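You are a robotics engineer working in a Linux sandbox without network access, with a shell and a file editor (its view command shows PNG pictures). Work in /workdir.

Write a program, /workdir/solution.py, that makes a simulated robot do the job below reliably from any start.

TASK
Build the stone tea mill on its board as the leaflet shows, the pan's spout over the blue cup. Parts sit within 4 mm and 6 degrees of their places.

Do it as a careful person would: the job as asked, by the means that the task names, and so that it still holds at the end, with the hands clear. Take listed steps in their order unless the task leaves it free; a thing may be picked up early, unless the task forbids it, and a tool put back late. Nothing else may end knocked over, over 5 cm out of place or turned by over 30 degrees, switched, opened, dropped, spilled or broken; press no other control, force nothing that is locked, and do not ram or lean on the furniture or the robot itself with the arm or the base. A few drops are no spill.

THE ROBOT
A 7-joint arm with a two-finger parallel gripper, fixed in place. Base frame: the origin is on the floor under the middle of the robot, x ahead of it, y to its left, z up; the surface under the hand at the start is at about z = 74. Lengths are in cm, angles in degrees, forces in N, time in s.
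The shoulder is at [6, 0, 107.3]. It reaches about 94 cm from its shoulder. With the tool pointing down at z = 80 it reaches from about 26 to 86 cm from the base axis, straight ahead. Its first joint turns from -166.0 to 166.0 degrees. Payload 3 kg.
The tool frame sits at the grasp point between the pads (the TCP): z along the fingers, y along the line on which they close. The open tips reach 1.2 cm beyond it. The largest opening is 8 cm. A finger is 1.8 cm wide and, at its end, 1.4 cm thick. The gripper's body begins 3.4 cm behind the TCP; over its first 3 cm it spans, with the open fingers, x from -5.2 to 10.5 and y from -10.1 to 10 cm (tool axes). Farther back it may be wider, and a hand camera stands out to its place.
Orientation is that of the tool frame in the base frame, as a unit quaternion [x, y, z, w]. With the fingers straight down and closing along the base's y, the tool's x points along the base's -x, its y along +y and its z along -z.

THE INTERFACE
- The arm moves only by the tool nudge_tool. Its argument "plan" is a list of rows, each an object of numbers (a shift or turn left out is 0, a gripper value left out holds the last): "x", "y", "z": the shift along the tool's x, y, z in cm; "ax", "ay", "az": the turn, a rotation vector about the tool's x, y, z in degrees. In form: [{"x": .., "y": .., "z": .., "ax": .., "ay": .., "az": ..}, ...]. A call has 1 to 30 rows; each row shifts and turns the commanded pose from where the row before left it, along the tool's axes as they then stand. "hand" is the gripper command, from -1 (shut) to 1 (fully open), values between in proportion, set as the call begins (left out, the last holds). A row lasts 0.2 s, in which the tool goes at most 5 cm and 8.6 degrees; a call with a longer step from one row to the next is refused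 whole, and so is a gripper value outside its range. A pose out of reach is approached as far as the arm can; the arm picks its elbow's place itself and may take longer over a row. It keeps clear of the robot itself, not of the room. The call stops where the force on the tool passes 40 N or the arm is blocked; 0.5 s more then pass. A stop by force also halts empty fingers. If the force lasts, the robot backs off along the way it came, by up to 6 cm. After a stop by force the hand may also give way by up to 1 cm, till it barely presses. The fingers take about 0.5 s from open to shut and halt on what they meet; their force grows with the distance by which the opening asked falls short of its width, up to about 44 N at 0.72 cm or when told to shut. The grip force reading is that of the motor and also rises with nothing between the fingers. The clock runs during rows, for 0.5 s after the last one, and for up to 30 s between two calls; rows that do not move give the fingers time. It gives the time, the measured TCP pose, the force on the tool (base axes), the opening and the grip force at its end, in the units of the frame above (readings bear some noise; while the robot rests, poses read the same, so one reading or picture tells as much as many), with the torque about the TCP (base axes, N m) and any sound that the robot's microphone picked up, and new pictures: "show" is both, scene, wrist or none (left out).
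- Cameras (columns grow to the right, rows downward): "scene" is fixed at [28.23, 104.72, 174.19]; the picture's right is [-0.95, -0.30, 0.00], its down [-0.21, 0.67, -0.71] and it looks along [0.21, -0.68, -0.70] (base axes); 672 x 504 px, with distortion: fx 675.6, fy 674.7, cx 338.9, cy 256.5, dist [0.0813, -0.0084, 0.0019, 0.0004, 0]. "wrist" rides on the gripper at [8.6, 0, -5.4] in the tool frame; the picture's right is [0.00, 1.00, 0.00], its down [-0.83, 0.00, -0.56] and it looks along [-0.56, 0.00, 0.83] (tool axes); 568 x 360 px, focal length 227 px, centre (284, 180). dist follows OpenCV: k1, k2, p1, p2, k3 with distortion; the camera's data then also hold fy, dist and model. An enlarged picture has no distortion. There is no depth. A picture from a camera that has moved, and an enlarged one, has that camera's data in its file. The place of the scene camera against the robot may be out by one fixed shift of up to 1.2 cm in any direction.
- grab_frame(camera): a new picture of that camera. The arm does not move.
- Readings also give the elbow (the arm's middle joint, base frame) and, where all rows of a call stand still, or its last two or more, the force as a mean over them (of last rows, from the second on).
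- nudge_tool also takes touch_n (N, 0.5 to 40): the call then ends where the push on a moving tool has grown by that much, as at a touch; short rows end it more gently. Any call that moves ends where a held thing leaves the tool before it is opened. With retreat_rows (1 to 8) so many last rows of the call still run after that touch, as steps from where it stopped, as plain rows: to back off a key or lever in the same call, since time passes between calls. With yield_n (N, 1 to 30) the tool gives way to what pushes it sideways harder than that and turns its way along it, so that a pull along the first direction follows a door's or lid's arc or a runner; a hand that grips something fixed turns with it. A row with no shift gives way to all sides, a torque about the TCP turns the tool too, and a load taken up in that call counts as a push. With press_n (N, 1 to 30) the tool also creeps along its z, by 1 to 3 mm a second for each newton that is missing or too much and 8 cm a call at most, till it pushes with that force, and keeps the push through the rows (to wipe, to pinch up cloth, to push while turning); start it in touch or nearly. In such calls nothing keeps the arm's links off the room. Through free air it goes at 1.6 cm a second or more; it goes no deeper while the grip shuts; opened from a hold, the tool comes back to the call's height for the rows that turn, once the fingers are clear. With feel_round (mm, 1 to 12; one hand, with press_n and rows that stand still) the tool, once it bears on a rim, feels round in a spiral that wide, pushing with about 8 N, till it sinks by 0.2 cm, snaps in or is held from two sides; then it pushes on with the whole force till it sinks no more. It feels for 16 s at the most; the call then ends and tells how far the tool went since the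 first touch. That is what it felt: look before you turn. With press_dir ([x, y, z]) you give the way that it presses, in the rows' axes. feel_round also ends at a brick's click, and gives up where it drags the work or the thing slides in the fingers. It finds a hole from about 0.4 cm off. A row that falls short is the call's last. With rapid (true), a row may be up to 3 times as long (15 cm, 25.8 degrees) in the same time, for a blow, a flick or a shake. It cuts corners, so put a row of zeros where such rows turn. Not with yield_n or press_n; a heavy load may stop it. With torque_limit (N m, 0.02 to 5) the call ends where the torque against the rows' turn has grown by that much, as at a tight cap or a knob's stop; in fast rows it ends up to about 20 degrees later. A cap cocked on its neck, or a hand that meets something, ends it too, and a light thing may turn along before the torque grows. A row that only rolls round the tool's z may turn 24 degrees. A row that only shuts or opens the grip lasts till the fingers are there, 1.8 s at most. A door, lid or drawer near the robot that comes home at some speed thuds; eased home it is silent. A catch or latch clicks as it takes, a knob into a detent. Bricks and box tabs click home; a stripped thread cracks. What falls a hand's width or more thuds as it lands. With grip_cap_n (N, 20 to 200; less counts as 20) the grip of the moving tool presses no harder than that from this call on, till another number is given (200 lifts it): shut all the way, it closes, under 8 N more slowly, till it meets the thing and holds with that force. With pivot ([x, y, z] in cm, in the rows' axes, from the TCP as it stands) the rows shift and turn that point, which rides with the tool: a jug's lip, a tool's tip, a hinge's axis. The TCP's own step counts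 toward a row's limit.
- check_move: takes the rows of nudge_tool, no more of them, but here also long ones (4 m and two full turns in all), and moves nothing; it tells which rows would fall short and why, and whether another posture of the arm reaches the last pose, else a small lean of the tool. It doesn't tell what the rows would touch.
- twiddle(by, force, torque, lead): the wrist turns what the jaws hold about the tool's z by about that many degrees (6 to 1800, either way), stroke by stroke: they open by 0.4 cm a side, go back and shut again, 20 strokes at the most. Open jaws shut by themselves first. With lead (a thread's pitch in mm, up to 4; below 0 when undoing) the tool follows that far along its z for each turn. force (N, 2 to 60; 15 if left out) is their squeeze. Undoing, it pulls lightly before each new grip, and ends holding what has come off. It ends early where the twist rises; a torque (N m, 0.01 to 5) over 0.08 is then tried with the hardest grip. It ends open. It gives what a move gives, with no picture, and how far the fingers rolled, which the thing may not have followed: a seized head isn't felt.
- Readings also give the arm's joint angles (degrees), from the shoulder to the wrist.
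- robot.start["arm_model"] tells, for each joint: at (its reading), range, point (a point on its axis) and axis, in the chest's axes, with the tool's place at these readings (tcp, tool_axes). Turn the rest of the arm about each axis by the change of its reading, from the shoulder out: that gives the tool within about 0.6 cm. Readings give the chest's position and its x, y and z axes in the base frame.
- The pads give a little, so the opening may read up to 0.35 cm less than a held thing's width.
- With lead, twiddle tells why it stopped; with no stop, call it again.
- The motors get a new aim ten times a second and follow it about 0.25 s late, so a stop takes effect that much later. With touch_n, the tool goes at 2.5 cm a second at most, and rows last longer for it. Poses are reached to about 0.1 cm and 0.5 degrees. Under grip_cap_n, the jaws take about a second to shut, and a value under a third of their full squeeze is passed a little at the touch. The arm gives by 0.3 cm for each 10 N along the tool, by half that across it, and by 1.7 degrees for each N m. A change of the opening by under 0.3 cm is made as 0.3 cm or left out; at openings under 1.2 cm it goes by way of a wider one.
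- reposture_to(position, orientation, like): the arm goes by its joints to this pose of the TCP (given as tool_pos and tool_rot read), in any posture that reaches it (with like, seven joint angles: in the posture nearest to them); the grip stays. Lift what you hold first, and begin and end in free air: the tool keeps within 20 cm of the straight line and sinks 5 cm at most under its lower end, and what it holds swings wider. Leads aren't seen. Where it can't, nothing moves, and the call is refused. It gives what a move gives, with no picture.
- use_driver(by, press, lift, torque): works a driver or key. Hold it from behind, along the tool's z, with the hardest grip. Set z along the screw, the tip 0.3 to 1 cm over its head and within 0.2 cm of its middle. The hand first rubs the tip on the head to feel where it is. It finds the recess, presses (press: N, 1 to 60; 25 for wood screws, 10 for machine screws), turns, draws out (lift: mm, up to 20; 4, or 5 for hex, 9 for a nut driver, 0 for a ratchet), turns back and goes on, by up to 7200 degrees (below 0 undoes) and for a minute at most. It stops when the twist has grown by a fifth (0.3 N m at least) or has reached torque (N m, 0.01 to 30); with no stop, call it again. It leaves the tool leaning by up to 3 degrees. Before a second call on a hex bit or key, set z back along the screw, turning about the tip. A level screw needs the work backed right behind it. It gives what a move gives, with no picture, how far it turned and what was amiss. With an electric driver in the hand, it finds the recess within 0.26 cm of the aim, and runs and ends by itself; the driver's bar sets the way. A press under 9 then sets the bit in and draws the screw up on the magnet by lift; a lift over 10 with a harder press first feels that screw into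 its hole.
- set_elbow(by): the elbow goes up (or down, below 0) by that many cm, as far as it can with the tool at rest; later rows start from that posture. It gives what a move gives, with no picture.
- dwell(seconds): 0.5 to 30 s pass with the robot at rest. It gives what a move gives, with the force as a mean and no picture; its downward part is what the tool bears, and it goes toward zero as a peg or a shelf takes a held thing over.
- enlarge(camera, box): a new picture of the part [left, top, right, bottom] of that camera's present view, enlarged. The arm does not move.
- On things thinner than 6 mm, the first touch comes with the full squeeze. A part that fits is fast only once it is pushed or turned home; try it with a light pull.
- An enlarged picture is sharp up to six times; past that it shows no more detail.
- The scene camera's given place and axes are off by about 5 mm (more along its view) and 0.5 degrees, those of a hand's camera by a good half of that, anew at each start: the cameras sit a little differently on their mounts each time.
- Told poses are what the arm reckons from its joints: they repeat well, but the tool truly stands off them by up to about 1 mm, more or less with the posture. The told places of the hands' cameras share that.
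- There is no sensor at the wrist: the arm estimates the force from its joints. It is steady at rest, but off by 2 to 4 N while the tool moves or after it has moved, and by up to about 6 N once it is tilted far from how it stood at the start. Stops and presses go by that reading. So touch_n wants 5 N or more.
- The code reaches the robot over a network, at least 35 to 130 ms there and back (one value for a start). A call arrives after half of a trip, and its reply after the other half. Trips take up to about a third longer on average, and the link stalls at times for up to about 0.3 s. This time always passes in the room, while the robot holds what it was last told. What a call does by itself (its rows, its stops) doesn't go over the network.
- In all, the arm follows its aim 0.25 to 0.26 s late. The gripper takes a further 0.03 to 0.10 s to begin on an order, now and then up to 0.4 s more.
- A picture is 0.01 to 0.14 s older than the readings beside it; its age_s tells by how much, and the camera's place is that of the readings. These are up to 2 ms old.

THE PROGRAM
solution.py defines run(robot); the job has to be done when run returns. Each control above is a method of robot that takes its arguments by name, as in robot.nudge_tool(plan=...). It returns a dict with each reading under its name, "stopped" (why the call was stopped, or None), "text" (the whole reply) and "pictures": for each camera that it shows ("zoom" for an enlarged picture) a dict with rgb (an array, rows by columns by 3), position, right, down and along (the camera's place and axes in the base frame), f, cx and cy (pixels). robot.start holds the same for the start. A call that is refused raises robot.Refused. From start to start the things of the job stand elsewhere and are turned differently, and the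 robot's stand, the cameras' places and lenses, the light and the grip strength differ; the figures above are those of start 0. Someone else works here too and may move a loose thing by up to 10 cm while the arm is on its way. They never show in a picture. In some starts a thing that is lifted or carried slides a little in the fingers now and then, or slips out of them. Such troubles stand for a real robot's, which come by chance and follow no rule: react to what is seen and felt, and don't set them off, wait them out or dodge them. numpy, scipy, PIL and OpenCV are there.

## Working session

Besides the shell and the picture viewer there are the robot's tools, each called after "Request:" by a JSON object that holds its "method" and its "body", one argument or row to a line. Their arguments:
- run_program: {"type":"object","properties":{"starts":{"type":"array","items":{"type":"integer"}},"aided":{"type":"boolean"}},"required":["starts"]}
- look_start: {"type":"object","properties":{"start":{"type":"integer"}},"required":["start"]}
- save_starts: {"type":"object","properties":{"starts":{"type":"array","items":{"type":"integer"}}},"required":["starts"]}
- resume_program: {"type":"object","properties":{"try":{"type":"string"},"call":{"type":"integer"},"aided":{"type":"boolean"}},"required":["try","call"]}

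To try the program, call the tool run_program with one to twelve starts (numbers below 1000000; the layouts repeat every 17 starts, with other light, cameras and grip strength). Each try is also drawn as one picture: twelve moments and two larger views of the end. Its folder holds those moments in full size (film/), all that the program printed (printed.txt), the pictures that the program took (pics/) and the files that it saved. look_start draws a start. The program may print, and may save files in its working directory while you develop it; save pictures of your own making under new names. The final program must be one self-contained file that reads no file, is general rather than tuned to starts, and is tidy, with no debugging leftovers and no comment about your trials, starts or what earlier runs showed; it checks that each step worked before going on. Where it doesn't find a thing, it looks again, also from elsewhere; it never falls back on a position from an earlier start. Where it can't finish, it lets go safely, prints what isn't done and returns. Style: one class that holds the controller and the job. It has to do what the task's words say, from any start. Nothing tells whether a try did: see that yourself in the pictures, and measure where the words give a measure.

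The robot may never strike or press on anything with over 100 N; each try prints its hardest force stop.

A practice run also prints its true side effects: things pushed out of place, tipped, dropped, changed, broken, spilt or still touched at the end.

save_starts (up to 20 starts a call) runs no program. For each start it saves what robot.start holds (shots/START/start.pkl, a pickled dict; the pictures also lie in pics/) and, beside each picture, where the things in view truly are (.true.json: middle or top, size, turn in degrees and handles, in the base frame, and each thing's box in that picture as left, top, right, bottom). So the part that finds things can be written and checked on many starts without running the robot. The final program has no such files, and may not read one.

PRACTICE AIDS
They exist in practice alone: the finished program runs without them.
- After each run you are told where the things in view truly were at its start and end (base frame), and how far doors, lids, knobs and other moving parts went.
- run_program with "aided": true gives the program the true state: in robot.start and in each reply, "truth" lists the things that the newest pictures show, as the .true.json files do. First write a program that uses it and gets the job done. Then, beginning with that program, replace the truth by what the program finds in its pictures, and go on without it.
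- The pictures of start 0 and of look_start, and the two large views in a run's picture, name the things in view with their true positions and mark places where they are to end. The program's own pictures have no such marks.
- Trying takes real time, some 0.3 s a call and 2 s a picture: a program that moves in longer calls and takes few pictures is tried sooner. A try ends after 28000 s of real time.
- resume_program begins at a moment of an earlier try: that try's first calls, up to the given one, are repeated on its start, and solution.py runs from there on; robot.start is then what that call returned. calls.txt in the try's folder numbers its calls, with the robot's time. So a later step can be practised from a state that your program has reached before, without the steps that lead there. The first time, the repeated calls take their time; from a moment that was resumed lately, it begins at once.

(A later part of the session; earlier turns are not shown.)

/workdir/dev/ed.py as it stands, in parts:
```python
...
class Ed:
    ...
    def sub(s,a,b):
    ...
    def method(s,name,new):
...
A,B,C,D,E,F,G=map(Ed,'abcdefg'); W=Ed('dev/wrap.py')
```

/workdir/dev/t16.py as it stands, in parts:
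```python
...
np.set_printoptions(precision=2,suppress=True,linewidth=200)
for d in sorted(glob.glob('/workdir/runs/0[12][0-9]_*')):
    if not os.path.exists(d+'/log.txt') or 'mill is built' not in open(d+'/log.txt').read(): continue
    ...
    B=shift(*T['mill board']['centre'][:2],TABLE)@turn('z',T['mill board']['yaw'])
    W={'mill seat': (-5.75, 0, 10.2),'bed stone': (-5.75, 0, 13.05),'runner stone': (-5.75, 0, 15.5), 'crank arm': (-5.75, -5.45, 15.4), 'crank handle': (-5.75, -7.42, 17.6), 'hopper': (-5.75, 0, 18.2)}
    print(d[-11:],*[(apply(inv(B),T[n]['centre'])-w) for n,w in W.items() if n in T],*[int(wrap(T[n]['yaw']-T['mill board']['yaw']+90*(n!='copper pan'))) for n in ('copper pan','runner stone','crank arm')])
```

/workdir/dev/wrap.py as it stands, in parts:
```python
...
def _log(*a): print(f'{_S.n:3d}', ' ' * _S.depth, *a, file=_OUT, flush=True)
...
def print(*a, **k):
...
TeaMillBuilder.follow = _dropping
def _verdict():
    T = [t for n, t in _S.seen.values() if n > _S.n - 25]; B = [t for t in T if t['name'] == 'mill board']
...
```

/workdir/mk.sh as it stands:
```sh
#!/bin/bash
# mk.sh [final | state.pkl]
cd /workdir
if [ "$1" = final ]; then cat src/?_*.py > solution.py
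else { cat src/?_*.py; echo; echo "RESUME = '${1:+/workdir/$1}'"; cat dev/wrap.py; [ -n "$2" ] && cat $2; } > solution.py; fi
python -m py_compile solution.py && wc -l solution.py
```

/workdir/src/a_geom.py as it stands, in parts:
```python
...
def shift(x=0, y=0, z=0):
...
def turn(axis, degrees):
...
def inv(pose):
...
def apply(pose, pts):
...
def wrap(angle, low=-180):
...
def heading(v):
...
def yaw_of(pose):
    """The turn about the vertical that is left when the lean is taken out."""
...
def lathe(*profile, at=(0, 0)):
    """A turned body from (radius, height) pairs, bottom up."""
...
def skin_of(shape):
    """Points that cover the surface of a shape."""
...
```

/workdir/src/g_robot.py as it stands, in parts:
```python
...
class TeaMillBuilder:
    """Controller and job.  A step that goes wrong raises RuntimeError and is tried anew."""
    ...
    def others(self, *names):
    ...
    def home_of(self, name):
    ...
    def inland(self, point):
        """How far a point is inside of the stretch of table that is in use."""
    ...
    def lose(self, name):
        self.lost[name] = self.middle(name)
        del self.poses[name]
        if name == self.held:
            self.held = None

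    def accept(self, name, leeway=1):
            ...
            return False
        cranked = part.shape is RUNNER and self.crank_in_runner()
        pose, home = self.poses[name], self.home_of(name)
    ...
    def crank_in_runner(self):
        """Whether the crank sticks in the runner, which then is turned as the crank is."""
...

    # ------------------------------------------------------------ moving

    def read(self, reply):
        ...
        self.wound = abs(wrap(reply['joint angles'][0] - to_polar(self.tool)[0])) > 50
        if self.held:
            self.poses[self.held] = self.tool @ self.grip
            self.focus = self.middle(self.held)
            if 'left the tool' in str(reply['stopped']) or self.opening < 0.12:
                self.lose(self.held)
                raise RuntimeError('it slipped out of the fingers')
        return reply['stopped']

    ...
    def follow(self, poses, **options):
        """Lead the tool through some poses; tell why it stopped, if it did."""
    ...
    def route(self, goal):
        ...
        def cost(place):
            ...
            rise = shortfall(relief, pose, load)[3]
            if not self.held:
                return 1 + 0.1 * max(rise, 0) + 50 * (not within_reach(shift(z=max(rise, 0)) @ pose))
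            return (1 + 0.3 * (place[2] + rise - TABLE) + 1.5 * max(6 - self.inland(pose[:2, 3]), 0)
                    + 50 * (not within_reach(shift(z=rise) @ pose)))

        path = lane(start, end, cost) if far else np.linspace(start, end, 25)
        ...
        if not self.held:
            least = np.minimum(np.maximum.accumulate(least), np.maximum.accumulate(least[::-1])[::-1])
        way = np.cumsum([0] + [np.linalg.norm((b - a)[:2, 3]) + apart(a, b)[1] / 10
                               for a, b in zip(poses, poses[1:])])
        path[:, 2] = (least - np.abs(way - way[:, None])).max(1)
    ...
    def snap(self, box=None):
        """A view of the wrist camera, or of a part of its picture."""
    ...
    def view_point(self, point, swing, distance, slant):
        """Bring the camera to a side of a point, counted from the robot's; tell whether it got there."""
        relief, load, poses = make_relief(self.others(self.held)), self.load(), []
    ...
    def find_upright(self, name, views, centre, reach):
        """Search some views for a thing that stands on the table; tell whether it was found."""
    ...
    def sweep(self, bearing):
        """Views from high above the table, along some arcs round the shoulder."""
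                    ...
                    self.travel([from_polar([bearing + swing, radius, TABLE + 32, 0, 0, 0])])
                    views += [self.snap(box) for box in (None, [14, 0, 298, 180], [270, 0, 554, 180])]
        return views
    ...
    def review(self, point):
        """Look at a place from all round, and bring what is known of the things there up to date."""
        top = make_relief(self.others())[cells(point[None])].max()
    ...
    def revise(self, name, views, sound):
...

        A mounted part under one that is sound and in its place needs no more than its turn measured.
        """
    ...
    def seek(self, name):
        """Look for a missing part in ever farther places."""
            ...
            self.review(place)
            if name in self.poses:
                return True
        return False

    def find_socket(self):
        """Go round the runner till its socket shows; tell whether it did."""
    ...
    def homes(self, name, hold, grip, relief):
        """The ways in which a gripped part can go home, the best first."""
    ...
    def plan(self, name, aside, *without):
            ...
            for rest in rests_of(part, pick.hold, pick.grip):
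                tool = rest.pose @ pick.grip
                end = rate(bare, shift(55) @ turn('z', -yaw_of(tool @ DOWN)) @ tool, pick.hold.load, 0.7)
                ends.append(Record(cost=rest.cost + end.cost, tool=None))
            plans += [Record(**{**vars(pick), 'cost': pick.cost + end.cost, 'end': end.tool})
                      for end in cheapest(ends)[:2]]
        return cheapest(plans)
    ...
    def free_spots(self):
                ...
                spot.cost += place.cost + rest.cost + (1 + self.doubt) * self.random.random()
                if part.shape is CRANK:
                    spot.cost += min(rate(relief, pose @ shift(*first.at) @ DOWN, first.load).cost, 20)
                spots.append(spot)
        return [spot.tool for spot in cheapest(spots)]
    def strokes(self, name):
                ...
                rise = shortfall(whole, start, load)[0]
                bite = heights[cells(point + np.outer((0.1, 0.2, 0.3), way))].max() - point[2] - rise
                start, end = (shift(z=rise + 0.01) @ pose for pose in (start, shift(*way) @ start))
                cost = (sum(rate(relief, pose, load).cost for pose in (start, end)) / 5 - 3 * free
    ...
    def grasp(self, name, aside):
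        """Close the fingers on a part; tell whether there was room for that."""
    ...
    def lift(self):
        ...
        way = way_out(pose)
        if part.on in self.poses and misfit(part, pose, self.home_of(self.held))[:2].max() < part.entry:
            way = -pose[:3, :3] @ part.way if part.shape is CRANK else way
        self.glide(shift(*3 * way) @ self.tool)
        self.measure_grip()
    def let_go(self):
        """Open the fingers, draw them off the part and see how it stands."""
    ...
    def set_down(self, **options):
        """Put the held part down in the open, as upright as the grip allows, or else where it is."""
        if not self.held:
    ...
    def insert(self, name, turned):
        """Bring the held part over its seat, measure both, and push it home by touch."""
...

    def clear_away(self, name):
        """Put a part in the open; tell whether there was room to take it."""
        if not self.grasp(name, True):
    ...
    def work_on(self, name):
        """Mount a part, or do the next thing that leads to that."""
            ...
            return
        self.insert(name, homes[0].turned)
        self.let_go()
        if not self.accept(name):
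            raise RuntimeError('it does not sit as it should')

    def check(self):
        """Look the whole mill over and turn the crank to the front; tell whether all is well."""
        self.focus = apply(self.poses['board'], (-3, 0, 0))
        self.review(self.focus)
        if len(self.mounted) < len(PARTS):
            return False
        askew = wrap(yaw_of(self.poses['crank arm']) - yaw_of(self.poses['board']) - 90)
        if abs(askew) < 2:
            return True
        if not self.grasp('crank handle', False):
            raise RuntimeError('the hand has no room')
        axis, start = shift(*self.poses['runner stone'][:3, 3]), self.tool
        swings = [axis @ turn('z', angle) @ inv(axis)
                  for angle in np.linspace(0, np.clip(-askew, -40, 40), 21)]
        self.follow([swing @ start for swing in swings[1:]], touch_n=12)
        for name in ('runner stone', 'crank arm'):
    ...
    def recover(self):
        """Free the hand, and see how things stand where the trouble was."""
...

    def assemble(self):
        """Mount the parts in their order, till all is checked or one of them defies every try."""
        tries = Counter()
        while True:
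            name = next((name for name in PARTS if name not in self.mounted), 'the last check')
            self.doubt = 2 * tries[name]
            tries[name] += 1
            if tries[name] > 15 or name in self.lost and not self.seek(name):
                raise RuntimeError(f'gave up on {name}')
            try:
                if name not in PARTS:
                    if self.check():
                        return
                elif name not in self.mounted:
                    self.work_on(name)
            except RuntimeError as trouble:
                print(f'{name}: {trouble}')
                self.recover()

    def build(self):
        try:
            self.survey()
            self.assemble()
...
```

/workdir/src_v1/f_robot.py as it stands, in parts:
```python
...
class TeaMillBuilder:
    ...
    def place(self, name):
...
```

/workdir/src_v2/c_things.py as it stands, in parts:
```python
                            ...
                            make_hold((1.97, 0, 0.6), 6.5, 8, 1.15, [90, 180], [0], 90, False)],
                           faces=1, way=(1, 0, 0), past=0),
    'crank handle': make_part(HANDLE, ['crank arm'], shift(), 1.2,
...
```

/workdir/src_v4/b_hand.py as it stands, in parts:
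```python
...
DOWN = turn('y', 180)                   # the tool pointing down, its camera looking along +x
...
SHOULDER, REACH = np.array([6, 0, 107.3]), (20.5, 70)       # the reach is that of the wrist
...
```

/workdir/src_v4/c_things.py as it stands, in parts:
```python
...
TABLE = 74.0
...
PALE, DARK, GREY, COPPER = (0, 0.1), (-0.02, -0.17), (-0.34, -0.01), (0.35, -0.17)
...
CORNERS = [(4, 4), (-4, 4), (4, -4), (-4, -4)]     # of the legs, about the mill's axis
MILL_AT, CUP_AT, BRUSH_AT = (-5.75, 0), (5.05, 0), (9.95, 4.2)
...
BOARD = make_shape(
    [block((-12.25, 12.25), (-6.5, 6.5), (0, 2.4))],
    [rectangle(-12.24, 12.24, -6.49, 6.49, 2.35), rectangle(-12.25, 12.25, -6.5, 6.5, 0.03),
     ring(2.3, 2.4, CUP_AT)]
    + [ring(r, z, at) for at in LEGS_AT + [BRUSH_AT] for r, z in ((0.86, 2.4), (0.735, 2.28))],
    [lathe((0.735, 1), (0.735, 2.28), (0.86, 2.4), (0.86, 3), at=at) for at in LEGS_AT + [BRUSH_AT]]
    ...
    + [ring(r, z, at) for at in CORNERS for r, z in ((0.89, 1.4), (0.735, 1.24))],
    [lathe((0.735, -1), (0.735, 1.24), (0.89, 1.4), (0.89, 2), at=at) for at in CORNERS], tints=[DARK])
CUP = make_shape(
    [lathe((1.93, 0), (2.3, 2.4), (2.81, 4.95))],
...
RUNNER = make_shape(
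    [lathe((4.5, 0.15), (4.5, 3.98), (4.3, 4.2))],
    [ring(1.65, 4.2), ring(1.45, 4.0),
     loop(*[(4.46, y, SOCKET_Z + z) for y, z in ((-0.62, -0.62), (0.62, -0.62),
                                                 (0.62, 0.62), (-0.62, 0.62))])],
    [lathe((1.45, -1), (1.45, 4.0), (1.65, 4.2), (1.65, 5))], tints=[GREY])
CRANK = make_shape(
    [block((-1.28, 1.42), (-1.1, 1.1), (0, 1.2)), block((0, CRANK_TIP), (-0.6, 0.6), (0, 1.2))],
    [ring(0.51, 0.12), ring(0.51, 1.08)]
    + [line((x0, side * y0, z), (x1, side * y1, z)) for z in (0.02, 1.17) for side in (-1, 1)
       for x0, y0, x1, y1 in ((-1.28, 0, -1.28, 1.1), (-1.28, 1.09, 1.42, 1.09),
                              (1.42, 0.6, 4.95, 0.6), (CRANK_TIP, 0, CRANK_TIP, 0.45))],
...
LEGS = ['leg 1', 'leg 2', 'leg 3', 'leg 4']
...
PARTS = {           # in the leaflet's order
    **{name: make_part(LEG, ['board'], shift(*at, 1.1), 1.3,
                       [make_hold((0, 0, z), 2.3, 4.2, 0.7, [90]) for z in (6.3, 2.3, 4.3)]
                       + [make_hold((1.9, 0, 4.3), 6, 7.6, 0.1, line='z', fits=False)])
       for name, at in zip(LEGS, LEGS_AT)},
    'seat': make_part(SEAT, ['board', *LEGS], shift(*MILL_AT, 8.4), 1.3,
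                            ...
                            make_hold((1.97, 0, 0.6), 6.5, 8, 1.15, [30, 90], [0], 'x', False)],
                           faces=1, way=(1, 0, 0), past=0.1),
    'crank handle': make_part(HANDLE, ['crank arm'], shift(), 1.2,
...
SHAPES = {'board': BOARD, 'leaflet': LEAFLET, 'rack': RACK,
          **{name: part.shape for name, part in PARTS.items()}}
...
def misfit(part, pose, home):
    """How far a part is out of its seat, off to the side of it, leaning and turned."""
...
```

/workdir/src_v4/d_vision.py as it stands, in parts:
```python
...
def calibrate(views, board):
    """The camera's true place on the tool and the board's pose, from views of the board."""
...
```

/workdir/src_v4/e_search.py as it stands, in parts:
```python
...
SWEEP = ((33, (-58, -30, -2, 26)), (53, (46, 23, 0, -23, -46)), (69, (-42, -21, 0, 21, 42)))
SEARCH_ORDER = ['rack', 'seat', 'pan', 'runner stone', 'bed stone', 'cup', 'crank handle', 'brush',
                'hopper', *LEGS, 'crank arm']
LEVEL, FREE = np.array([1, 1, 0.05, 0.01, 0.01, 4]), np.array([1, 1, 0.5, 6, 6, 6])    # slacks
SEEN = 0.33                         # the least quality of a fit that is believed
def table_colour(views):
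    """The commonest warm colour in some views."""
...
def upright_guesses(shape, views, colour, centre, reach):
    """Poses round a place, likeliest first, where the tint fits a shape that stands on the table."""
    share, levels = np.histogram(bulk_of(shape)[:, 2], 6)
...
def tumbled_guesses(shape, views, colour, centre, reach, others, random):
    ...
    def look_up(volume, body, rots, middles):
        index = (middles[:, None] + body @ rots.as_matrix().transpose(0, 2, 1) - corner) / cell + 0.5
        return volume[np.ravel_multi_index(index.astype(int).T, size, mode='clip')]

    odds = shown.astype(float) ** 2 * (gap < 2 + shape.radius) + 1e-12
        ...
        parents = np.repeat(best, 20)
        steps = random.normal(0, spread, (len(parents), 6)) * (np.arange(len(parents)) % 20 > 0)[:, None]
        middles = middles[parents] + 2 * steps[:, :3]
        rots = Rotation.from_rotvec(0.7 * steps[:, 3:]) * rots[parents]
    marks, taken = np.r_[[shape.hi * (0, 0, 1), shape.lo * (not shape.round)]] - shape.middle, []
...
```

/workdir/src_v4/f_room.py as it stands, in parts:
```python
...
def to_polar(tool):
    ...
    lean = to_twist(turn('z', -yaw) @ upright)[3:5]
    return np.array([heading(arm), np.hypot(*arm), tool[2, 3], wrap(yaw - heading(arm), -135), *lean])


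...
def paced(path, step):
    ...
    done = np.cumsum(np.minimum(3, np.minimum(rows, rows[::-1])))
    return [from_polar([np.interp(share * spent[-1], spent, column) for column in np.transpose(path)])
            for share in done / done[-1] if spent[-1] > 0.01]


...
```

```bash
cd /workdir && cat > /tmp/e4.py <<'EOF'
exec(open('/workdir/dev/ed.py').read())
C.sub("""    [lathe((0.735, -1), (0.735, 1.24), (0.89, 1.4), (0.89, 2), at=at) for at in CORNERS], tints=[DARK])""",
"""    [lathe((0.735, -1), (0.735, 1.24), (0.89, 1.4), (0.89, 2), at=at) for at in CORNERS],
    tints=[DARK])""")
E.sub("where the tint fits a shape that stands on the table.","where the tint fits a shape standing on the table.")
E.sub("""        index = (middles[:, None] + body @ rots.as_matrix().transpose(0, 2, 1) - corner) / cell + 0.5
        return volume[np.ravel_multi_index(index.astype(int).T, size, mode='clip')]
""","""        places = middles[:, None] + body @ rots.as_matrix().transpose(0, 2, 1)
        index = ((places - corner) / cell + 0.5).astype(int)
        return volume[np.ravel_multi_index(index.T, size, mode='clip')]
""")
E.sub("""        steps = random.normal(0, spread, (len(parents), 6)) * (np.arange(len(parents)) % 20 > 0)[:, None]
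""","""        steps = random.normal(0, spread, (len(parents), 6))
        steps[::20] = 0
""")
F.sub("""    return np.array([heading(arm), np.hypot(*arm), tool[2, 3], wrap(yaw - heading(arm), -135), *lean])
""","""    return np.r_[heading(arm), np.hypot(*arm), tool[2, 3], wrap(yaw - heading(arm), -135), lean]
""")
F.sub("""    return [from_polar([np.interp(share * spent[-1], spent, column) for column in np.transpose(path)])
            for share in done / done[-1] if spent[-1] > 0.01]
""","""    return [from_polar([np.interp(mark, spent, column) for column in np.transpose(path)])
            for mark in done / done[-1] * spent[-1] if spent[-1] > 0.01]
""")
G.sub("""            if not self.held:
                return 1 + 0.1 * max(rise, 0) + 50 * (not within_reach(shift(z=max(rise, 0)) @ pose))
            return (1 + 0.3 * (place[2] + rise - TABLE) + 1.5 * max(6 - self.inland(pose[:2, 3]), 0)
                    + 50 * (not within_reach(shift(z=rise) @ pose)))
""","""            if self.held:
                toll = 0.3 * (place[2] + rise - TABLE) + 1.5 * max(6 - self.inland(pose[:2, 3]), 0)
            else:
                rise = max(rise, 0)
                toll = 0.1 * rise
            return 1 + toll + 50 * (not within_reach(shift(z=rise) @ pose))
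""")
G.sub("""            least = np.minimum(np.maximum.accumulate(least), np.maximum.accumulate(least[::-1])[::-1])
""","""            least = np.minimum(np.maximum.accumulate(least),
                               np.maximum.accumulate(least[::-1])[::-1])
""")
G.sub("Bring the camera to a side of a point, counted from the robot's; tell whether it got there.","Swing the camera round a point, from the robot's side; tell whether it got there.")
G.sub("views += [self.snap(box) for box in (None, [14, 0, 298, 180], [270, 0, 554, 180])]","views += [self.snap(box) for box in SWEEP_BOXES]")
E.sub("SEARCH_ORDER = ['rack', 'seat', 'pan', 'runner stone', 'bed stone', 'cup', 'crank handle', 'brush',\n                'hopper', *LEGS, 'crank arm']",
"SWEEP_BOXES = (None, [14, 0, 298, 180], [270, 0, 554, 180])\nSEARCH_ORDER = ['leaflet', 'rack', 'seat', 'pan', 'runner stone', 'bed stone', 'cup',\n                'crank handle', 'brush', 'hopper', *LEGS, 'crank arm']")
G.sub("Look at a place from all round, and bring what is known of the things there up to date.","Look at a place from all round, and bring what is known about it up to date.")
G.sub("A mounted part under one that is sound and in its place needs no more than its turn measured.","Of a part under one that is sound and in its place, only the turn needs measuring.")
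G.sub("""                tool = rest.pose @ pick.grip
                end = rate(bare, shift(55) @ turn('z', -yaw_of(tool @ DOWN)) @ tool, pick.hold.load, 0.7)
                ends.append(Record(cost=rest.cost + end.cost, tool=None))
""","""                tool = rest.pose @ pick.grip
                tool = shift(55) @ turn('z', -yaw_of(tool @ DOWN)) @ tool
                end = rate(bare, tool, pick.hold.load, 0.7)
                ends.append(Record(cost=rest.cost + end.cost, tool=None))
""")
G.sub("""                if part.shape is CRANK:
                    spot.cost += min(rate(relief, pose @ shift(*first.at) @ DOWN, first.load).cost, 20)
""","""                if part.shape is CRANK:     # it is to be taken by its head next
                    anew = rate(relief, pose @ shift(*first.at) @ DOWN, first.load)
                    spot.cost += min(anew.cost, 20)
""")
G.sub("""                bite = heights[cells(point + np.outer((0.1, 0.2, 0.3), way))].max() - point[2] - rise
""","""                ahead = point + np.outer((0.1, 0.2, 0.3), way)
                bite = heights[cells(ahead)].max() - point[2] - rise
""")
G.sub("""        if part.on in self.poses and misfit(part, pose, self.home_of(self.held))[:2].max() < part.entry:
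            way = -pose[:3, :3] @ part.way if part.shape is CRANK else way
""","""        if (part.shape is CRANK and part.on in self.poses
                and misfit(part, pose, self.home_of(self.held))[:2].max() < part.entry):
            way = -pose[:3, :3] @ part.way
""")
G.sub("Put the held part down in the open, as upright as the grip allows, or else where it is.","Put the held part down in the open, as upright as may be, or else where it is.")
G.sub("""        del self.poses[name]
        if name == self.held:
""","""        del self.poses[name]
        self.mounted = [part for part in self.mounted if part != name]
        if name == self.held:
""")
G.method('survey', '''
    def calibrate_on_board(self, views):
        """Add some close views of the board, and work out the camera's true place from all."""
        middle = self.middle('board')
        self.find_upright('leaflet', views, apply(self.poses['board'], BEHIND_BOARD), 30)
        views += [self.snap() for swing in (-80, 0, 90) if self.view_point(middle, swing, 25, 30)]
        self.mount, self.poses['board'] = calibrate(views, self.poses['board'])
        self.poses.pop('leaflet', None)

    def survey(self):
        """Sweep the table till the board and all the things round it are found."""
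        scene = self.robot.start['pictures']['scene']
        eye, along = np.array(scene['position']), np.array(scene['along'])
        centre = eye + along * (TABLE - eye[2]) / along[2]
        views = []
        for swing in (0, 11, -11):
            views += self.sweep(heading(centre - SHOULDER) + swing)
            self.colour = table_colour(views)
            if 'board' not in self.poses:
                if not self.find_upright('board', views, centre, 45 + 2 * abs(swing)):
                    continue
                self.calibrate_on_board(views)
            for name in SEARCH_ORDER:
                at, reach = (BEHIND_BOARD, 30) if name == 'leaflet' else (BOARD.middle, 65)
                if name not in self.poses:
                    self.find_upright(name, views, apply(self.poses['board'], at), reach)
            if len(self.poses) == len(SHAPES):
                break
        if 'board' not in self.poses:
            raise RuntimeError('the board was not found')
        self.lost = {name: self.middle('board') for name in PARTS if name not in self.poses}
        self.area = cv2.convexHull(np.vstack([apply(pose, skin_of(shape))[:, :2]
                                              for shape, pose in self.others()]).astype(np.float32))
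''')
E.sub("LEVEL, FREE =","BEHIND_BOARD = (0, 30, 0)           # about where the leaflet is sought, in the board's frame\nLEVEL, FREE =")
G.sub("""            if name in self.poses:
                return True
        return False

    def find_socket""","""            if name in self.poses:
                return
        raise RuntimeError(f'the {name} was not found')

    def find_socket""")
G.method('assemble', '''
    def assemble(self):
        """Mount the parts in their order, till all is checked or one of them defies every try."""
        tries = Counter()
        while True:
            name = next((name for name in PARTS if name not in self.mounted), 'last check')
            self.doubt = 2 * tries[name]
            tries[name] += 1
            if tries[name] > 15:
                raise RuntimeError(f'gave up on the {name}')
            if self.lost:
                self.seek(next(iter(self.lost)))
                continue
            try:
                if name in PARTS:
                    self.work_on(name)
                elif self.check():
                    return
            except (RuntimeError, self.robot.Refused) as trouble:
                print(f'{name}: {trouble}')
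                self.recover()
''')
EOF
python /tmp/e4.py && ./mk.sh && awk 'length>100 {printf "%s:%d:%s\n", substr(FILENAME,5,1), FNR, $0}' src/?_*.py; python dev/t16.py 2>&1 | tail -25
```

```text
1784 solution.py
/017_start1 [ 0.02 -0.07  0.  ] [-0.05 -0.   -0.05] [-0.05  0.14  0.  ] [ 0.02 -0.14 -0.1 ] [-0.05 -0.22 -0.2 ] [-0.05 -0.    0.  ] 0 1 0
017_start11 [-0.05  0.14  0.  ] [-0.12  0.07 -0.05] [-0.12  0.21  0.  ] [-0.12  0.01 -0.1 ] [-0.12 -0.   -0.2 ] [-0.05  0.28  0.  ] 1 0 0
/017_start6 [-0.12  0.07  0.  ] [-0.05 -0.   -0.05] [0.09 0.14 0.  ] [ 0.09 -0.07 -0.1 ] [ 0.02 -0.15 -0.2 ] [0.02 0.21 0.  ] -1 1 -1
/017_start7 [-0.05 -0.    0.  ] [-0.05  0.14 -0.05] [-0.05  0.28  0.  ] [-0.05  0.08 -0.1 ] [-0.05 -0.08 -0.2 ] [-0.05  0.28  0.  ] 0 0 1
/019_start3 [0.02 0.07 0.  ] [ 0.09  0.   -0.05] [0.09 0.14 0.  ] [ 0.09 -0.07 -0.1 ] [ 0.16 -0.15 -0.2 ] [0.16 0.21 0.  ] 1 0 1
/020_start0 [-0.05  0.1   0.  ] [-0.05  0.1  -0.05] [-0.25  0.1   0.  ] [-0.15 -0.15 -0.1 ] [-0.15 -0.28 -0.2 ] [-0.25  0.    0.  ] -1 1 1
020_start14 [0.02 0.07 0.  ] [-0.05  0.14 -0.05] [-0.12  0.21  0.  ] [-0.26  0.01 -0.1 ] [-0.26 -0.15 -0.2 ] [-0.12  0.21  0.  ] 0 0 -2
020_start16 [-0.05  0.1   0.  ] [ 0.05  0.1  -0.05] [0.05 0.1  0.  ] [ 0.05 -0.15 -0.1 ] [ 0.05 -0.28 -0.2 ] [0.05 0.   0.  ] 0 0 -1
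/020_start2 [0.05 0.1  0.  ] [ 0.05  0.1  -0.05] [0.05 0.2  0.  ] [-0.05  0.05 -0.1 ] [-0.15  0.02 -0.2 ] [0.05 0.2  0.  ] 0 -1 -1
/020_start4 [0.01 0.05 0.  ] [ 0.09  0.11 -0.05] [0.1  0.25 0.  ] [ 0.13  0.03 -0.1 ] [ 0.05 -0.05 -0.2 ] [0.1  0.25 0.  ] 0 0 -1
/020_start5 [-0.05  0.    0.  ] [ 0.09  0.   -0.05] [0.16 0.07 0.  ] [ 0.23 -0.07 -0.1 ] [ 0.23 -0.22 -0.2 ] [0.16 0.07 0.  ] 0 1 1
/020_start8 [0.02 0.07 0.  ] [ 0.09  0.14 -0.05] [0.09 0.28 0.  ] [ 0.09  0.08 -0.1 ] [ 0.02 -0.   -0.2 ] [0.09 0.28 0.  ] 0 0 0
/020_start9 [-0.05  0.    0.  ] [ 0.05  0.   -0.05] [-0.05  0.1   0.  ] [-0.05 -0.15 -0.1 ] [-0.05 -0.18 -0.2 ] [-0.05  0.1   0.  ] 1 -1 0
023_start26 [0.05 0.1  0.  ] [ 0.05  0.1  -0.05] [-0.05  0.1   0.  ] [-0.05 -0.05 -0.1 ] [-0.15 -0.18 -0.2 ] [-0.05  0.2   0.  ] -1 0 0
023_start27 [-0.05 -0.    0.  ] [ 0.09  0.   -0.05] [0.09 0.14 0.  ] [ 0.09 -0.07 -0.1 ] [ 0.09 -0.08 -0.2 ] [0.09 0.14 0.  ] 1 0 -1
023_start30 [0.02 0.07 0.  ] [ 0.02  0.07 -0.05] [0.02 0.21 0.  ] [ 0.09 -0.07 -0.1 ] [ 0.09 -0.08 -0.2 ] [0.02 0.21 0.  ] 0 2 -1
023_start31 [ 0.02 -0.11  0.  ] [ 0.02  0.03 -0.05] [-0.05  0.1   0.  ] [-0.   -0.11 -0.1 ] [ 0.03 -0.19 -0.2 ] [0.02 0.03 0.  ] 0 0 0
027_start29 [0.02 0.07 0.  ] [ 0.02  0.21 -0.05] [-0.05  0.28  0.  ] [-0.19  0.08 -0.1 ] [-0.12 -0.   -0.2 ] [-0.12  0.35  0.  ] 0 -1 -1
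028_start34 [0.05 0.   0.  ] [ 0.05  0.   -0.05] [0.15 0.1  0.  ] [ 0.05 -0.15 -0.1 ] [ 0.05 -0.18 -0.2 ] [0.15 0.   0.  ] -1 -3 0
028_start35 [ 0.02 -0.07  0.  ] [ 0.02 -0.07 -0.05] [0.02 0.07 0.  ] [ 0.16 -0.14 -0.1 ] [ 0.23 -0.22 -0.2 ] [ 0.09 -0.    0.  ] -1 2 0
028_start36 [0.05 0.1  0.  ] [ 0.05  0.2  -0.05] [-0.05  0.3   0.  ] [ 0.15  0.05 -0.1 ] [ 0.15  0.02 -0.2 ] [-0.05  0.2   0.  ] 0 3 1
028_start37 [-0.05 -0.    0.  ] [ 0.02 -0.07 -0.05] [0.02 0.07 0.  ] [ 0.16 -0.14 -0.1 ] [ 0.23 -0.22 -0.2 ] [0.02 0.07 0.  ] 1 3 1
028_start39 [0.02 0.07 0.  ] [ 0.02  0.07 -0.05] [0.09 0.14 0.  ] [ 0.31 -0.14 -0.1 ] [ 0.31 -0.29 -0.2 ] [0.09 0.14 0.  ] 1 3 0
028_start40 [-0.05 -0.    0.  ] [ 0.02  0.07 -0.05] [-0.05  0.14  0.  ] [ 0.16  0.01 -0.1 ] [ 0.16 -0.15 -0.2 ] [-0.05  0.14  0.  ] -1 3 1
029_start33 [0.02 0.   0.  ] [ 0.02  0.   -0.05] [0.11 0.11 0.  ] [ 0.11 -0.17 -0.1 ] [ 0.12 -0.21 -0.2 ] [0.11 0.11 0.  ] 0 1 0
```

```bash
cd /workdir && cat > /tmp/e5.py <<'EOF'
exec(open('/workdir/dev/ed.py').read())
C.sub("way=(1, 0, 0), past=0.1)","way=(1, 0, 0), past=0)")
G.sub("cranked = part.shape is RUNNER and self.crank_in_runner()","cranked = name in ('runner stone', 'crank arm') and self.crank_in_runner()")
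G.sub('''    # ------------------------------------------------------------ moving
''','''    def askew(self):
        """How far the crank's head is swung round the mill's axis from the board's front."""
        head = inv(self.poses['board'] @ shift(*MILL_AT)) @ self.poses['crank arm']
        return wrap(heading(head[:2, 3]) + 90)

    # ------------------------------------------------------------ moving
''')
G.sub('''    def clear_away(self, name):
''','''    def square_crank(self):
        """Swing the crank, which is held by its head or its handle, to the board's front."""
        axis, start = shift(*self.poses['runner stone'][:3, 3]), self.tool
        crank, swing = inv(start) @ self.poses['crank arm'], np.clip(-self.askew(), -40, 40)
        angles = np.linspace(0, swing, int(abs(swing) / 2) + 2)[1:]
        self.follow([axis @ turn('z', angle) @ inv(axis) @ start for angle in angles], touch_n=12)
        self.poses['crank arm'] = self.tool @ crank
        self.crank_in_runner()

    def clear_away(self, name):
''')
G.sub("""        self.insert(name, homes[0].turned)
""","""        self.insert(name, homes[0].turned)
        if SHAPES[name] is CRANK:
            self.square_crank()
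""")
G.method('check', '''
    def check(self):
        """Look the whole mill over and turn the crank to the front; tell whether all is well."""
        self.focus = apply(self.poses['board'], (-3, 0, 0))
        self.review(self.focus)
        if len(self.mounted) < len(PARTS):
            return False
        if abs(self.askew()) < min(1.5 + self.doubt / 4, 3):
            return True
        if not self.grasp('crank handle', False):
            raise RuntimeError('the hand has no room')
        self.square_crank()
        self.let_go()
        return False
''')
W.sub("def _verdict():","""_askew = TeaMillBuilder.askew
def _logged(s):
    a = _askew(s); _log('askew %.1f' % a); return a
TeaMillBuilder.askew = _logged
def _verdict():""")
X=Ed('dev/t16.py'); X.sub("'/workdir/runs/0[12][0-9]_*'","'/workdir/runs/%s_*'%sys.argv[1]"); X.sub("-5.45","-5.65"); X.sub("-7.42","-7.62")
X.sub("W={'mill seat': (-5.75, 0, 10.2),'bed stone': (-5.75, 0, 13.05),","W={"); X.sub("(apply(inv(B),T[n]['centre'])-w)","(apply(inv(B),T[n]['centre'])-w)[:2]")
EOF
python /tmp/e5.py && ./mk.sh
```

```text
1798 solution.py
```

Request:
{"method": "run_program", "body": {
  "starts": [41,42,43,44,45,46,47,48],
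  "aided": true
}}

```text
start 41: the program ran to its end; ended at 531 s after 444 calls; force stops 0; side effects: none; picture: runs/031_start41/film.png
truly, at the start (base frame, cm): mill leg middle [54.4, 43.3, 78.3], turned 145.0 degrees; mill leg middle [23.4, 53.5, 78.3], turned -19.0 degrees; mill leg middle [41.7, 24.0, 78.3], turned -154.0 degrees; mill leg middle [70.1, 51.9, 78.3], turned 31.0 degrees; powder cup middle [14.6, 80.9, 76.5], turned -83.0 degrees; mill seat middle [52.2, 55.6, 75.8], turned -31.0 degrees; copper pan middle [30.4, 69.7, 75.1], turned 75.0 degrees; bed stone middle [5.3, 73.5, 76.9], turned 115.0 degrees; runner stone middle [55.3, 31.3, 76.1], turned -129.0 degrees; crank arm middle [59.6, 40.8, 74.6], turned 42.0 degrees; crank handle middle [66.8, 32.9, 76.8], turned 1.0 degrees; hopper middle [74.7, 31.7, 75.8], turned 61.0 degrees; mill brush middle [60.1, 12.0, 79.7], turned -45.0 degrees; peg rack middle [53.0, 19.1, 75.0], turned -45.0 degrees; mill board middle [37.7, 43.7, 75.2], turned -45.0 degrees
truly, at the end (base frame, cm): mill leg middle [33.7, 53.4, 79.4], turned 175.0 degrees; mill leg middle [33.6, 42.1, 79.4], turned -68.0 degrees; mill leg middle [39.3, 47.7, 79.4], turned -124.0 degrees; mill leg middle [28.0, 47.8, 79.4], turned -29.0 degrees; powder cup middle [41.3, 40.1, 77.4], turned -53.0 degrees; mill seat middle [33.7, 47.8, 84.2], turned -45.0 degrees; copper pan middle [34.8, 46.8, 84.9], turned -46.0 degrees; bed stone middle [33.8, 47.9, 87.0], turned 75.0 degrees; runner stone middle [33.8, 48.0, 89.5], turned -135.0 degrees; crank arm middle [29.8, 44.0, 89.3], turned -135.0 degrees; crank handle middle [28.4, 42.5, 91.4], turned 52.0 degrees; hopper middle [33.8, 48.0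, 92.2], turned 91.0 degrees; mill brush middle [47.7, 39.6, 80.0], turned 33.0 degrees; mill board middle [37.7, 43.7, 75.2], turned -45.0 degrees; peg rack middle [53.0, 19.1, 75.0], turned -45.0 degrees
[442] The tea mill is built.

start 42: the program ran to its end; ended at 510 s after 415 calls; force stops 0; side effects: none; picture: runs/031_start42/film.png
truly, at the start (base frame, cm): mill leg middle [41.0, 56.4, 78.3], turned 166.0 degrees; mill leg middle [58.6, 36.1, 78.3], turned -74.0 degrees; mill leg middle [16.5, 43.0, 78.3], turned 67.0 degrees; mill leg middle [68.6, 41.0, 78.3], turned -43.0 degrees; powder cup middle [6.4, 82.7, 76.5], turned 171.0 degrees; mill seat middle [11.3, 55.2, 75.8], turned -43.0 degrees; copper pan middle [23.4, 69.7, 75.1], turned 75.0 degrees; bed stone middle [1.4, 66.4, 76.9], turned 64.0 degrees; runner stone middle [48.1, 34.5, 76.1], turned 47.0 degrees; crank arm middle [60.3, 44.2, 74.6], turned -88.0 degrees; crank handle middle [49.1, 47.1, 76.8], turned -111.0 degrees; hopper middle [57.7, 22.7, 75.8], turned 153.0 degrees; mill brush middle [58.5, 9.7, 79.7], turned -48.0 degrees; peg rack middle [51.8, 17.2, 75.0], turned -48.0 degrees
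truly, at the end (base frame, cm): mill leg middle [26.6, 53.4, 79.4], turned -180.0 degrees; mill leg middle [26.5, 42.1, 79.4], turned -53.0 degrees; mill leg middle [32.2, 47.8, 79.4], turned 52.0 degrees; mill leg middle [20.8, 47.7, 79.4], turned 78.0 degrees; powder cup middle [34.1, 40.2, 77.4], turned 152.0 degrees; mill seat middle [26.6, 47.7, 84.2], turned -45.0 degrees; copper pan middle [27.6, 46.7, 84.9], turned -44.0 degrees; bed stone middle [26.5, 47.7, 87.0], turned 30.0 degrees; runner stone middle [26.5, 47.9, 89.5], turned -135.0 degrees; crank arm middle [22.4, 43.8, 89.3], turned -135.0 degrees; crank handle middle [21.0, 42.4, 91.4], turned -115.0 degrees; hopper middle [26.4, 47.9, 92.2], turned -163.0 degrees; mill brush middle [40.6, 39.5, 80.0], turned 27.0 degrees; mill board middle [30.6, 43.7, 75.2], turned -45.0 degrees
[413] The tea mill is built.

start 43: the program ran to its end; ended at 651 s after 535 calls; force stops 0; side effects: none; picture: runs/031_start43/film.png
truly, at the start (base frame, cm): mill leg middle [32.2, 10.5, 78.3], turned -15.0 degrees; mill leg middle [45.8, 0.2, 78.3], turned 36.0 degrees; mill leg middle [49.5, -8.7, 78.3], turned -24.0 degrees; mill leg middle [44.6, -5.4, 78.3], turned -172.0 degrees; powder cup middle [50.1, 64.2, 76.5], turned -20.0 degrees; mill seat middle [36.8, 46.8, 75.8], turned 1.0 degrees; copper pan middle [55.8, 42.8, 75.1], turned 30.0 degrees; bed stone middle [36.7, 66.2, 76.9], turned -178.0 degrees; runner stone middle [57.8, -2.0, 76.1], turned -4.0 degrees; crank arm middle [55.7, 27.6, 74.6], turned 168.0 degrees; crank handle middle [57.0, -13.2, 76.8], turned -132.0 degrees; hopper middle [66.0, -12.5, 75.8], turned 169.0 degrees; mill brush middle [36.0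, -19.0, 79.7], turned -90.0 degrees; mill board middle [42.5, 19.3, 75.2], turned -90.0 degrees; peg rack middle [36.0, -9.0, 75.0], turned -90.0 degrees; leaflet middle [79.7, 16.8, 87.3], turned -94.0 degrees
truly, at the end (base frame, cm): mill leg middle [46.6, 21.0, 79.4], turned 15.0 degrees; mill leg middle [38.5, 28.9, 79.4], turned 33.0 degrees; mill leg middle [38.5, 20.9, 79.4], turned 21.0 degrees; mill leg middle [46.5, 28.9, 79.4], turned -41.0 degrees; powder cup middle [42.6, 14.2, 77.4], turned -43.0 degrees; mill seat middle [42.5, 24.9, 84.2], turned 0.0 degrees; copper pan middle [42.5, 23.5, 84.9], turned -90.0 degrees; bed stone middle [42.4, 25.0, 87.0], turned 157.0 degrees; runner stone middle [42.5, 25.1, 89.5], turned -179.0 degrees; crank arm middle [36.6, 25.0, 89.3], turned -180.0 degrees; crank handle middle [34.5, 25.0, 91.4], turned -102.0 degrees; hopper middle [42.6, 25.1, 92.2], turned -145.0 degrees; mill brush middle [46.7, 9.3, 80.0], turned -27.0 degrees; mill board middle [42.5, 19.2, 75.2], turned -90.0 degrees; leaflet middle [79.7, 16.8, 87.3], turned -94.0 degrees; peg rack middle [36.0, -9.0, 75.0], turned -90.0 degrees
[115] leg 2: it slipped out of the fingers
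[533] The tea mill is built.

start 44: the program ran to its end; ended at 460 s after 409 calls; force stops 0; side effects: none; picture: runs/031_start44/film.png
truly, at the start (base frame, cm): mill leg middle [14.0, 39.8, 78.3], turned 119.0 degrees; mill leg middle [49.0, 34.2, 78.3], turned -81.0 degrees; mill leg middle [57.5, 40.4, 78.3], turned 132.0 degrees; mill leg middle [48.5, 26.5, 78.3], turned 114.0 degrees; powder cup middle [12.2, 78.4, 76.5], turned 170.0 degrees; mill seat middle [8.2, 51.8, 75.8], turned -134.0 degrees; copper pan middle [23.1, 62.8, 75.1], turned 74.0 degrees; bed stone middle [-1.7, 63.4, 76.9], turned 140.0 degrees; runner stone middle [39.1, 48.6, 76.1], turned 122.0 degrees; crank arm middle [67.0, 32.1, 74.6], turned 80.0 degrees; crank handle middle [30.1, 20.1, 76.8], turned -54.0 degrees; hopper middle [55.2, 22.0, 75.8], turned -92.0 degrees; mill brush middle [56.4, 6.8, 79.7], turned -24.0 degrees; peg rack middle [47.2, 10.8, 75.0], turned -24.0 degrees; mill board middle [30.6, 36.6, 75.2], turned -45.0 degrees
truly, at the end (base frame, cm): mill leg middle [26.6, 35.1, 79.4], turned 90.0 degrees; mill leg middle [21.0, 40.7, 79.4], turned 25.0 degrees; mill leg middle [32.3, 40.8, 79.4], turned 147.0 degrees; mill leg middle [26.7, 46.4, 79.4], turned 145.0 degrees; powder cup middle [34.1, 33.0, 77.4], turned 159.0 degrees; mill seat middle [26.6, 40.8, 84.2], turned -135.0 degrees; copper pan middle [27.7, 39.8, 84.9], turned -44.0 degrees; bed stone middle [26.7, 40.8, 87.0], turned 102.0 degrees; runner stone middle [26.8, 40.8, 89.5], turned -135.0 degrees; crank arm middle [22.8, 36.8, 89.3], turned -136.0 degrees; crank handle middle [21.3, 35.5, 91.4], turned -57.0 degrees; hopper middle [26.9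, 40.8, 92.2], turned -48.0 degrees; mill brush middle [40.7, 32.5, 80.0], turned 52.0 degrees; mill board middle [30.6, 36.7, 75.2], turned -45.0 degrees; leaflet middle [53.2, 68.4, 87.3], turned -35.0 degrees; peg rack middle [47.2, 10.8, 75.0], turned -24.0 degrees
[407] The tea mill is built.

start 45: the program ran to its end; ended at 505 s after 434 calls; force stops 0; side effects: none; picture: runs/031_start45/film.png
truly, at the start (base frame, cm): mill leg middle [50.4, -31.4, 78.3], turned -180.0 degrees; mill leg middle [56.9, -34.0, 78.3], turned -151.0 degrees; mill leg middle [38.6, -4.3, 78.3], turned -127.0 degrees; mill leg middle [16.7, -28.0, 78.3], turned -142.0 degrees; powder cup middle [78.1, -9.4, 76.5], turned 42.0 degrees; mill seat middle [57.0, 2.1, 75.8], turned -76.0 degrees; copper pan middle [65.5, -18.2, 75.1], turned -136.0 degrees; bed stone middle [70.2, 18.6, 76.9], turned -10.0 degrees; runner stone middle [34.8, -34.7, 76.1], turned -142.0 degrees; crank arm middle [36.6, -55.5, 74.6], turned 46.0 degrees; crank handle middle [16.9, -35.5, 77.6], turned -142.0 degrees; hopper middle [21.9, -43.2, 75.8], turned -136.0 degrees; mill brush middle [13.8, -37.9, 79.7], turned -142.0 degrees; peg rack middle [21.7, -31.8, 75.0], turned -142.0 degrees; leaflet middle [64.3, -48.8, 87.3], turned -132.0 degrees
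truly, at the end (base frame, cm): mill leg middle [47.7, -6.7, 79.4], turned -75.0 degrees; mill leg middle [53.4, -12.4, 79.4], turned -130.0 degrees; mill leg middle [42.1, -12.4, 79.4], turned -142.0 degrees; mill leg middle [47.7, -18.0, 79.4], turned -73.0 degrees; powder cup middle [40.1, -20.0, 77.4], turned 48.0 degrees; mill seat middle [47.8, -12.4, 84.2], turned -45.0 degrees; copper pan middle [46.8, -13.5, 84.9], turned -135.0 degrees; bed stone middle [47.9, -12.4, 87.0], turned -35.0 degrees; runner stone middle [47.9, -12.5, 89.5], turned 135.0 degrees; crank arm middle [43.8, -8.4, 89.3], turned 135.0 degrees; crank handle middle [42.4, -7.0, 91.4], turned 160.0 degrees; hopper middle [47.9, -12.5, 92.2], turned -45.0 degrees; mill brush middle [39.6, -26.4, 80.0], turned -67.0 degrees; mill board middle [43.7, -16.4, 75.2], turned -135.0 degrees; leaflet middle [64.3, -48.8, 87.3], turned -132.0 degrees; peg rack middle [21.7, -31.8, 75.0], turned -142.0 degrees
[432] The tea mill is built.

start 46: the program ran to its end; ended at 573 s after 489 calls; force stops 0; side effects: none; picture: runs/031_start46/film.png
truly, at the start (base frame, cm): mill leg middle [37.6, 51.8, 78.3], turned 155.0 degrees; mill leg middle [33.5, 46.8, 78.3], turned 62.0 degrees; mill leg middle [28.9, 44.8, 78.3], turned 166.0 degrees; mill leg middle [39.4, 28.8, 78.3], turned 29.0 degrees; powder cup middle [-6.4, 55.8, 76.5], turned -20.0 degrees; mill seat middle [25.4, 57.3, 75.8], turned -107.0 degrees; copper pan middle [6.8, 67.2, 75.1], turned 68.0 degrees; bed stone middle [-15.2, 71.8, 76.9], turned 6.0 degrees; runner stone middle [52.8, 32.1, 76.1], turned -37.0 degrees; crank arm middle [33.1, 33.6, 74.6], turned 111.0 degrees; crank handle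 middle [39.8, 39.4, 76.8], turned 8.0 degrees; hopper middle [44.1, 23.4, 75.8], turned -56.0 degrees; mill brush middle [40.9, 7.8, 79.7], turned -42.0 degrees; peg rack middle [33.5, 14.5, 75.0], turned -42.0 degrees; mill board middle [16.4, 43.7, 75.2], turned -45.0 degrees; leaflet middle [45.8, 65.1, 87.3], turned -46.0 degrees
truly, at the end (base frame, cm): mill leg middle [17.9, 47.8, 79.4], turned 172.0 degrees; mill leg middle [6.6, 47.7, 79.4], turned 149.0 degrees; mill leg middle [12.3, 53.4, 79.4], turned -134.0 degrees; mill leg middle [12.3, 42.1, 79.4], turned 32.0 degrees; powder cup middle [19.9, 40.1, 77.4], turned -31.0 degrees; mill seat middle [12.4, 47.7, 84.2], turned -135.0 degrees; copper pan middle [13.5, 46.7, 84.9], turned -44.0 degrees; bed stone middle [12.4, 47.7, 87.0], turned -19.0 degrees; runner stone middle [12.5, 47.8, 89.5], turned -135.0 degrees; crank arm middle [8.4, 43.8, 89.3], turned -137.0 degrees; crank handle middle [6.9, 42.4, 91.4], turned 14.0 degrees; hopper middle [12.4, 47.8, 92.2], turned 2.0 degrees; mill brush middle [26.4, 39.6, 80.0], turned 34.0 degrees; mill board middle [16.4, 43.7, 75.2], turned -45.0 degrees; leaflet middle [45.8, 65.1, 87.3], turned -46.0 degrees
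[287] runner stone: it slipped out of the fingers
[487] The tea mill is built.

start 47: the program ran to its end; ended at 495 s after 407 calls; force stops 0; side effects: none; picture: runs/031_start47/film.png
truly, at the start (base frame, cm): mill leg middle [48.5, 41.3, 78.3], turned -132.0 degrees; mill leg middle [35.1, 6.5, 78.3], turned -115.0 degrees; mill leg middle [21.9, 20.0, 78.3], turned 42.0 degrees; mill leg middle [48.5, 32.6, 78.3], turned -97.0 degrees; powder cup middle [1.5, 81.9, 76.5], turned 35.0 degrees; mill seat middle [28.9, 53.9, 75.8], turned -178.0 degrees; copper pan middle [12.8, 67.4, 75.1], turned 56.0 degrees; bed stone middle [-14.8, 70.3, 76.9], turned -29.0 degrees; runner stone middle [40.2, 27.2, 76.1], turned -126.0 degrees; crank arm middle [42.1, 37.2, 74.6], turned 126.0 degrees; crank handle middle [52.2, 36.3, 76.8], turned 63.0 degrees; hopper middle [46.2, 17.3, 75.8], turned -24.0 degrees; mill brush middle [42.1, 7.6, 79.7], turned -49.0 degrees; peg rack middle [35.5, 15.1, 75.0], turned -49.0 degrees; mill board middle [20.0, 40.1, 75.2], turned -45.0 degrees
truly, at the end (base frame, cm): mill leg middle [16.0, 50.0, 79.4], turned -119.0 degrees; mill leg middle [21.6, 44.2, 79.4], turned 72.0 degrees; mill leg middle [10.3, 44.2, 79.4], turned -51.0 degrees; powder cup middle [23.5, 36.6, 77.4], turned 22.0 degrees; mill seat middle [16.0, 44.3, 84.2], turned -135.0 degrees; copper pan middle [17.1, 43.2, 84.9], turned -46.0 degrees; bed stone middle [16.0, 44.2, 87.0], turned -65.0 degrees; runner stone middle [16.1, 44.4, 89.5], turned -136.0 degrees; crank arm middle [11.9, 40.5, 89.3], turned -137.0 degrees; crank handle middle [10.5, 39.1, 91.4], turned 81.0 degrees; hopper middle [16.1, 44.3,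 92.2], turned 50.0 degrees; mill brush middle [30.0, 36.1, 80.0], turned 27.0 degrees; mill board middle [20.0, 40.2, 75.2], turned -45.0 degrees; leaflet middle [52.5, 59.6, 87.3], turned -47.0 degrees; peg rack middle [35.5, 15.1, 75.0], turned -49.0 degrees
[405] The tea mill is built.

start 48: the program ran to its end; ended at 624 s after 536 calls; force stops 0; side effects: none; picture: runs/031_start48/film.png
truly, at the start (base frame, cm): mill leg middle [55.4, 31.8, 78.3], turned 152.0 degrees; mill leg middle [29.4, 24.5, 78.3], turned 155.0 degrees; mill leg middle [25.9, 54.0, 78.3], turned 7.0 degrees; mill leg middle [14.4, 30.1, 78.3], turned -172.0 degrees; powder cup middle [0.0, 51.9, 76.5], turned -119.0 degrees; mill seat middle [-9.4, 60.5, 75.8], turned 139.0 degrees; copper pan middle [12.7, 66.7, 75.1], turned 77.0 degrees; bed stone middle [-17.1, 76.7, 76.9], turned -50.0 degrees; runner stone middle [39.1, 29.6, 76.1], turned 77.0 degrees; crank arm middle [46.4, 42.9, 74.6], turned 150.0 degrees; crank handle middle [23.7, 21.9, 76.8], turned -83.0 degrees; hopper middle [52.0, 24.0, 75.8], turned -123.0 degrees; mill brush middle [44.8, 4.1, 79.7], turned -55.0 degrees; peg rack middle [39.1, 12.3, 75.0], turned -55.0 degrees; mill board middle [20.0, 40.1, 75.2], turned -45.0 degrees; leaflet middle [50.8, 61.4, 87.3], turned -44.0 degrees
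truly, at the end (base frame, cm): mill leg middle [16.0, 49.9, 79.4], turned -163.0 degrees; mill leg middle [10.3, 44.2, 79.4], turned -85.0 degrees; mill leg middle [21.6, 44.2, 79.4], turned 137.0 degrees; powder cup middle [23.6, 36.6, 77.4], turned -1.0 degrees; mill seat middle [16.0, 44.3, 84.2], turned 135.0 degrees; copper pan middle [17.1, 43.3, 84.9], turned -44.0 degrees; bed stone middle [16.0, 44.3, 87.0], turned -75.0 degrees; runner stone middle [16.0, 44.4, 89.5], turned -135.0 degrees; crank arm middle [11.9, 40.4, 89.3], turned -135.0 degrees; crank handle middle [10.5, 38.9, 91.4], turned -70.0 degrees; hopper middle [16.0, 44.5, 92.2], turned -80.0 degrees; mill brush middle [30.0, 36.1, 80.0], turned 19.0 degrees; mill board middle [20.0, 40.2, 75.2], turned -45.0 degrees; leaflet middle [50.8, 61.4, 87.3], turned -44.0 degrees
[92] leg 1: it slipped out of the fingers
[253] cup: it slipped out of the fingers
[534] The tea mill is built.
```

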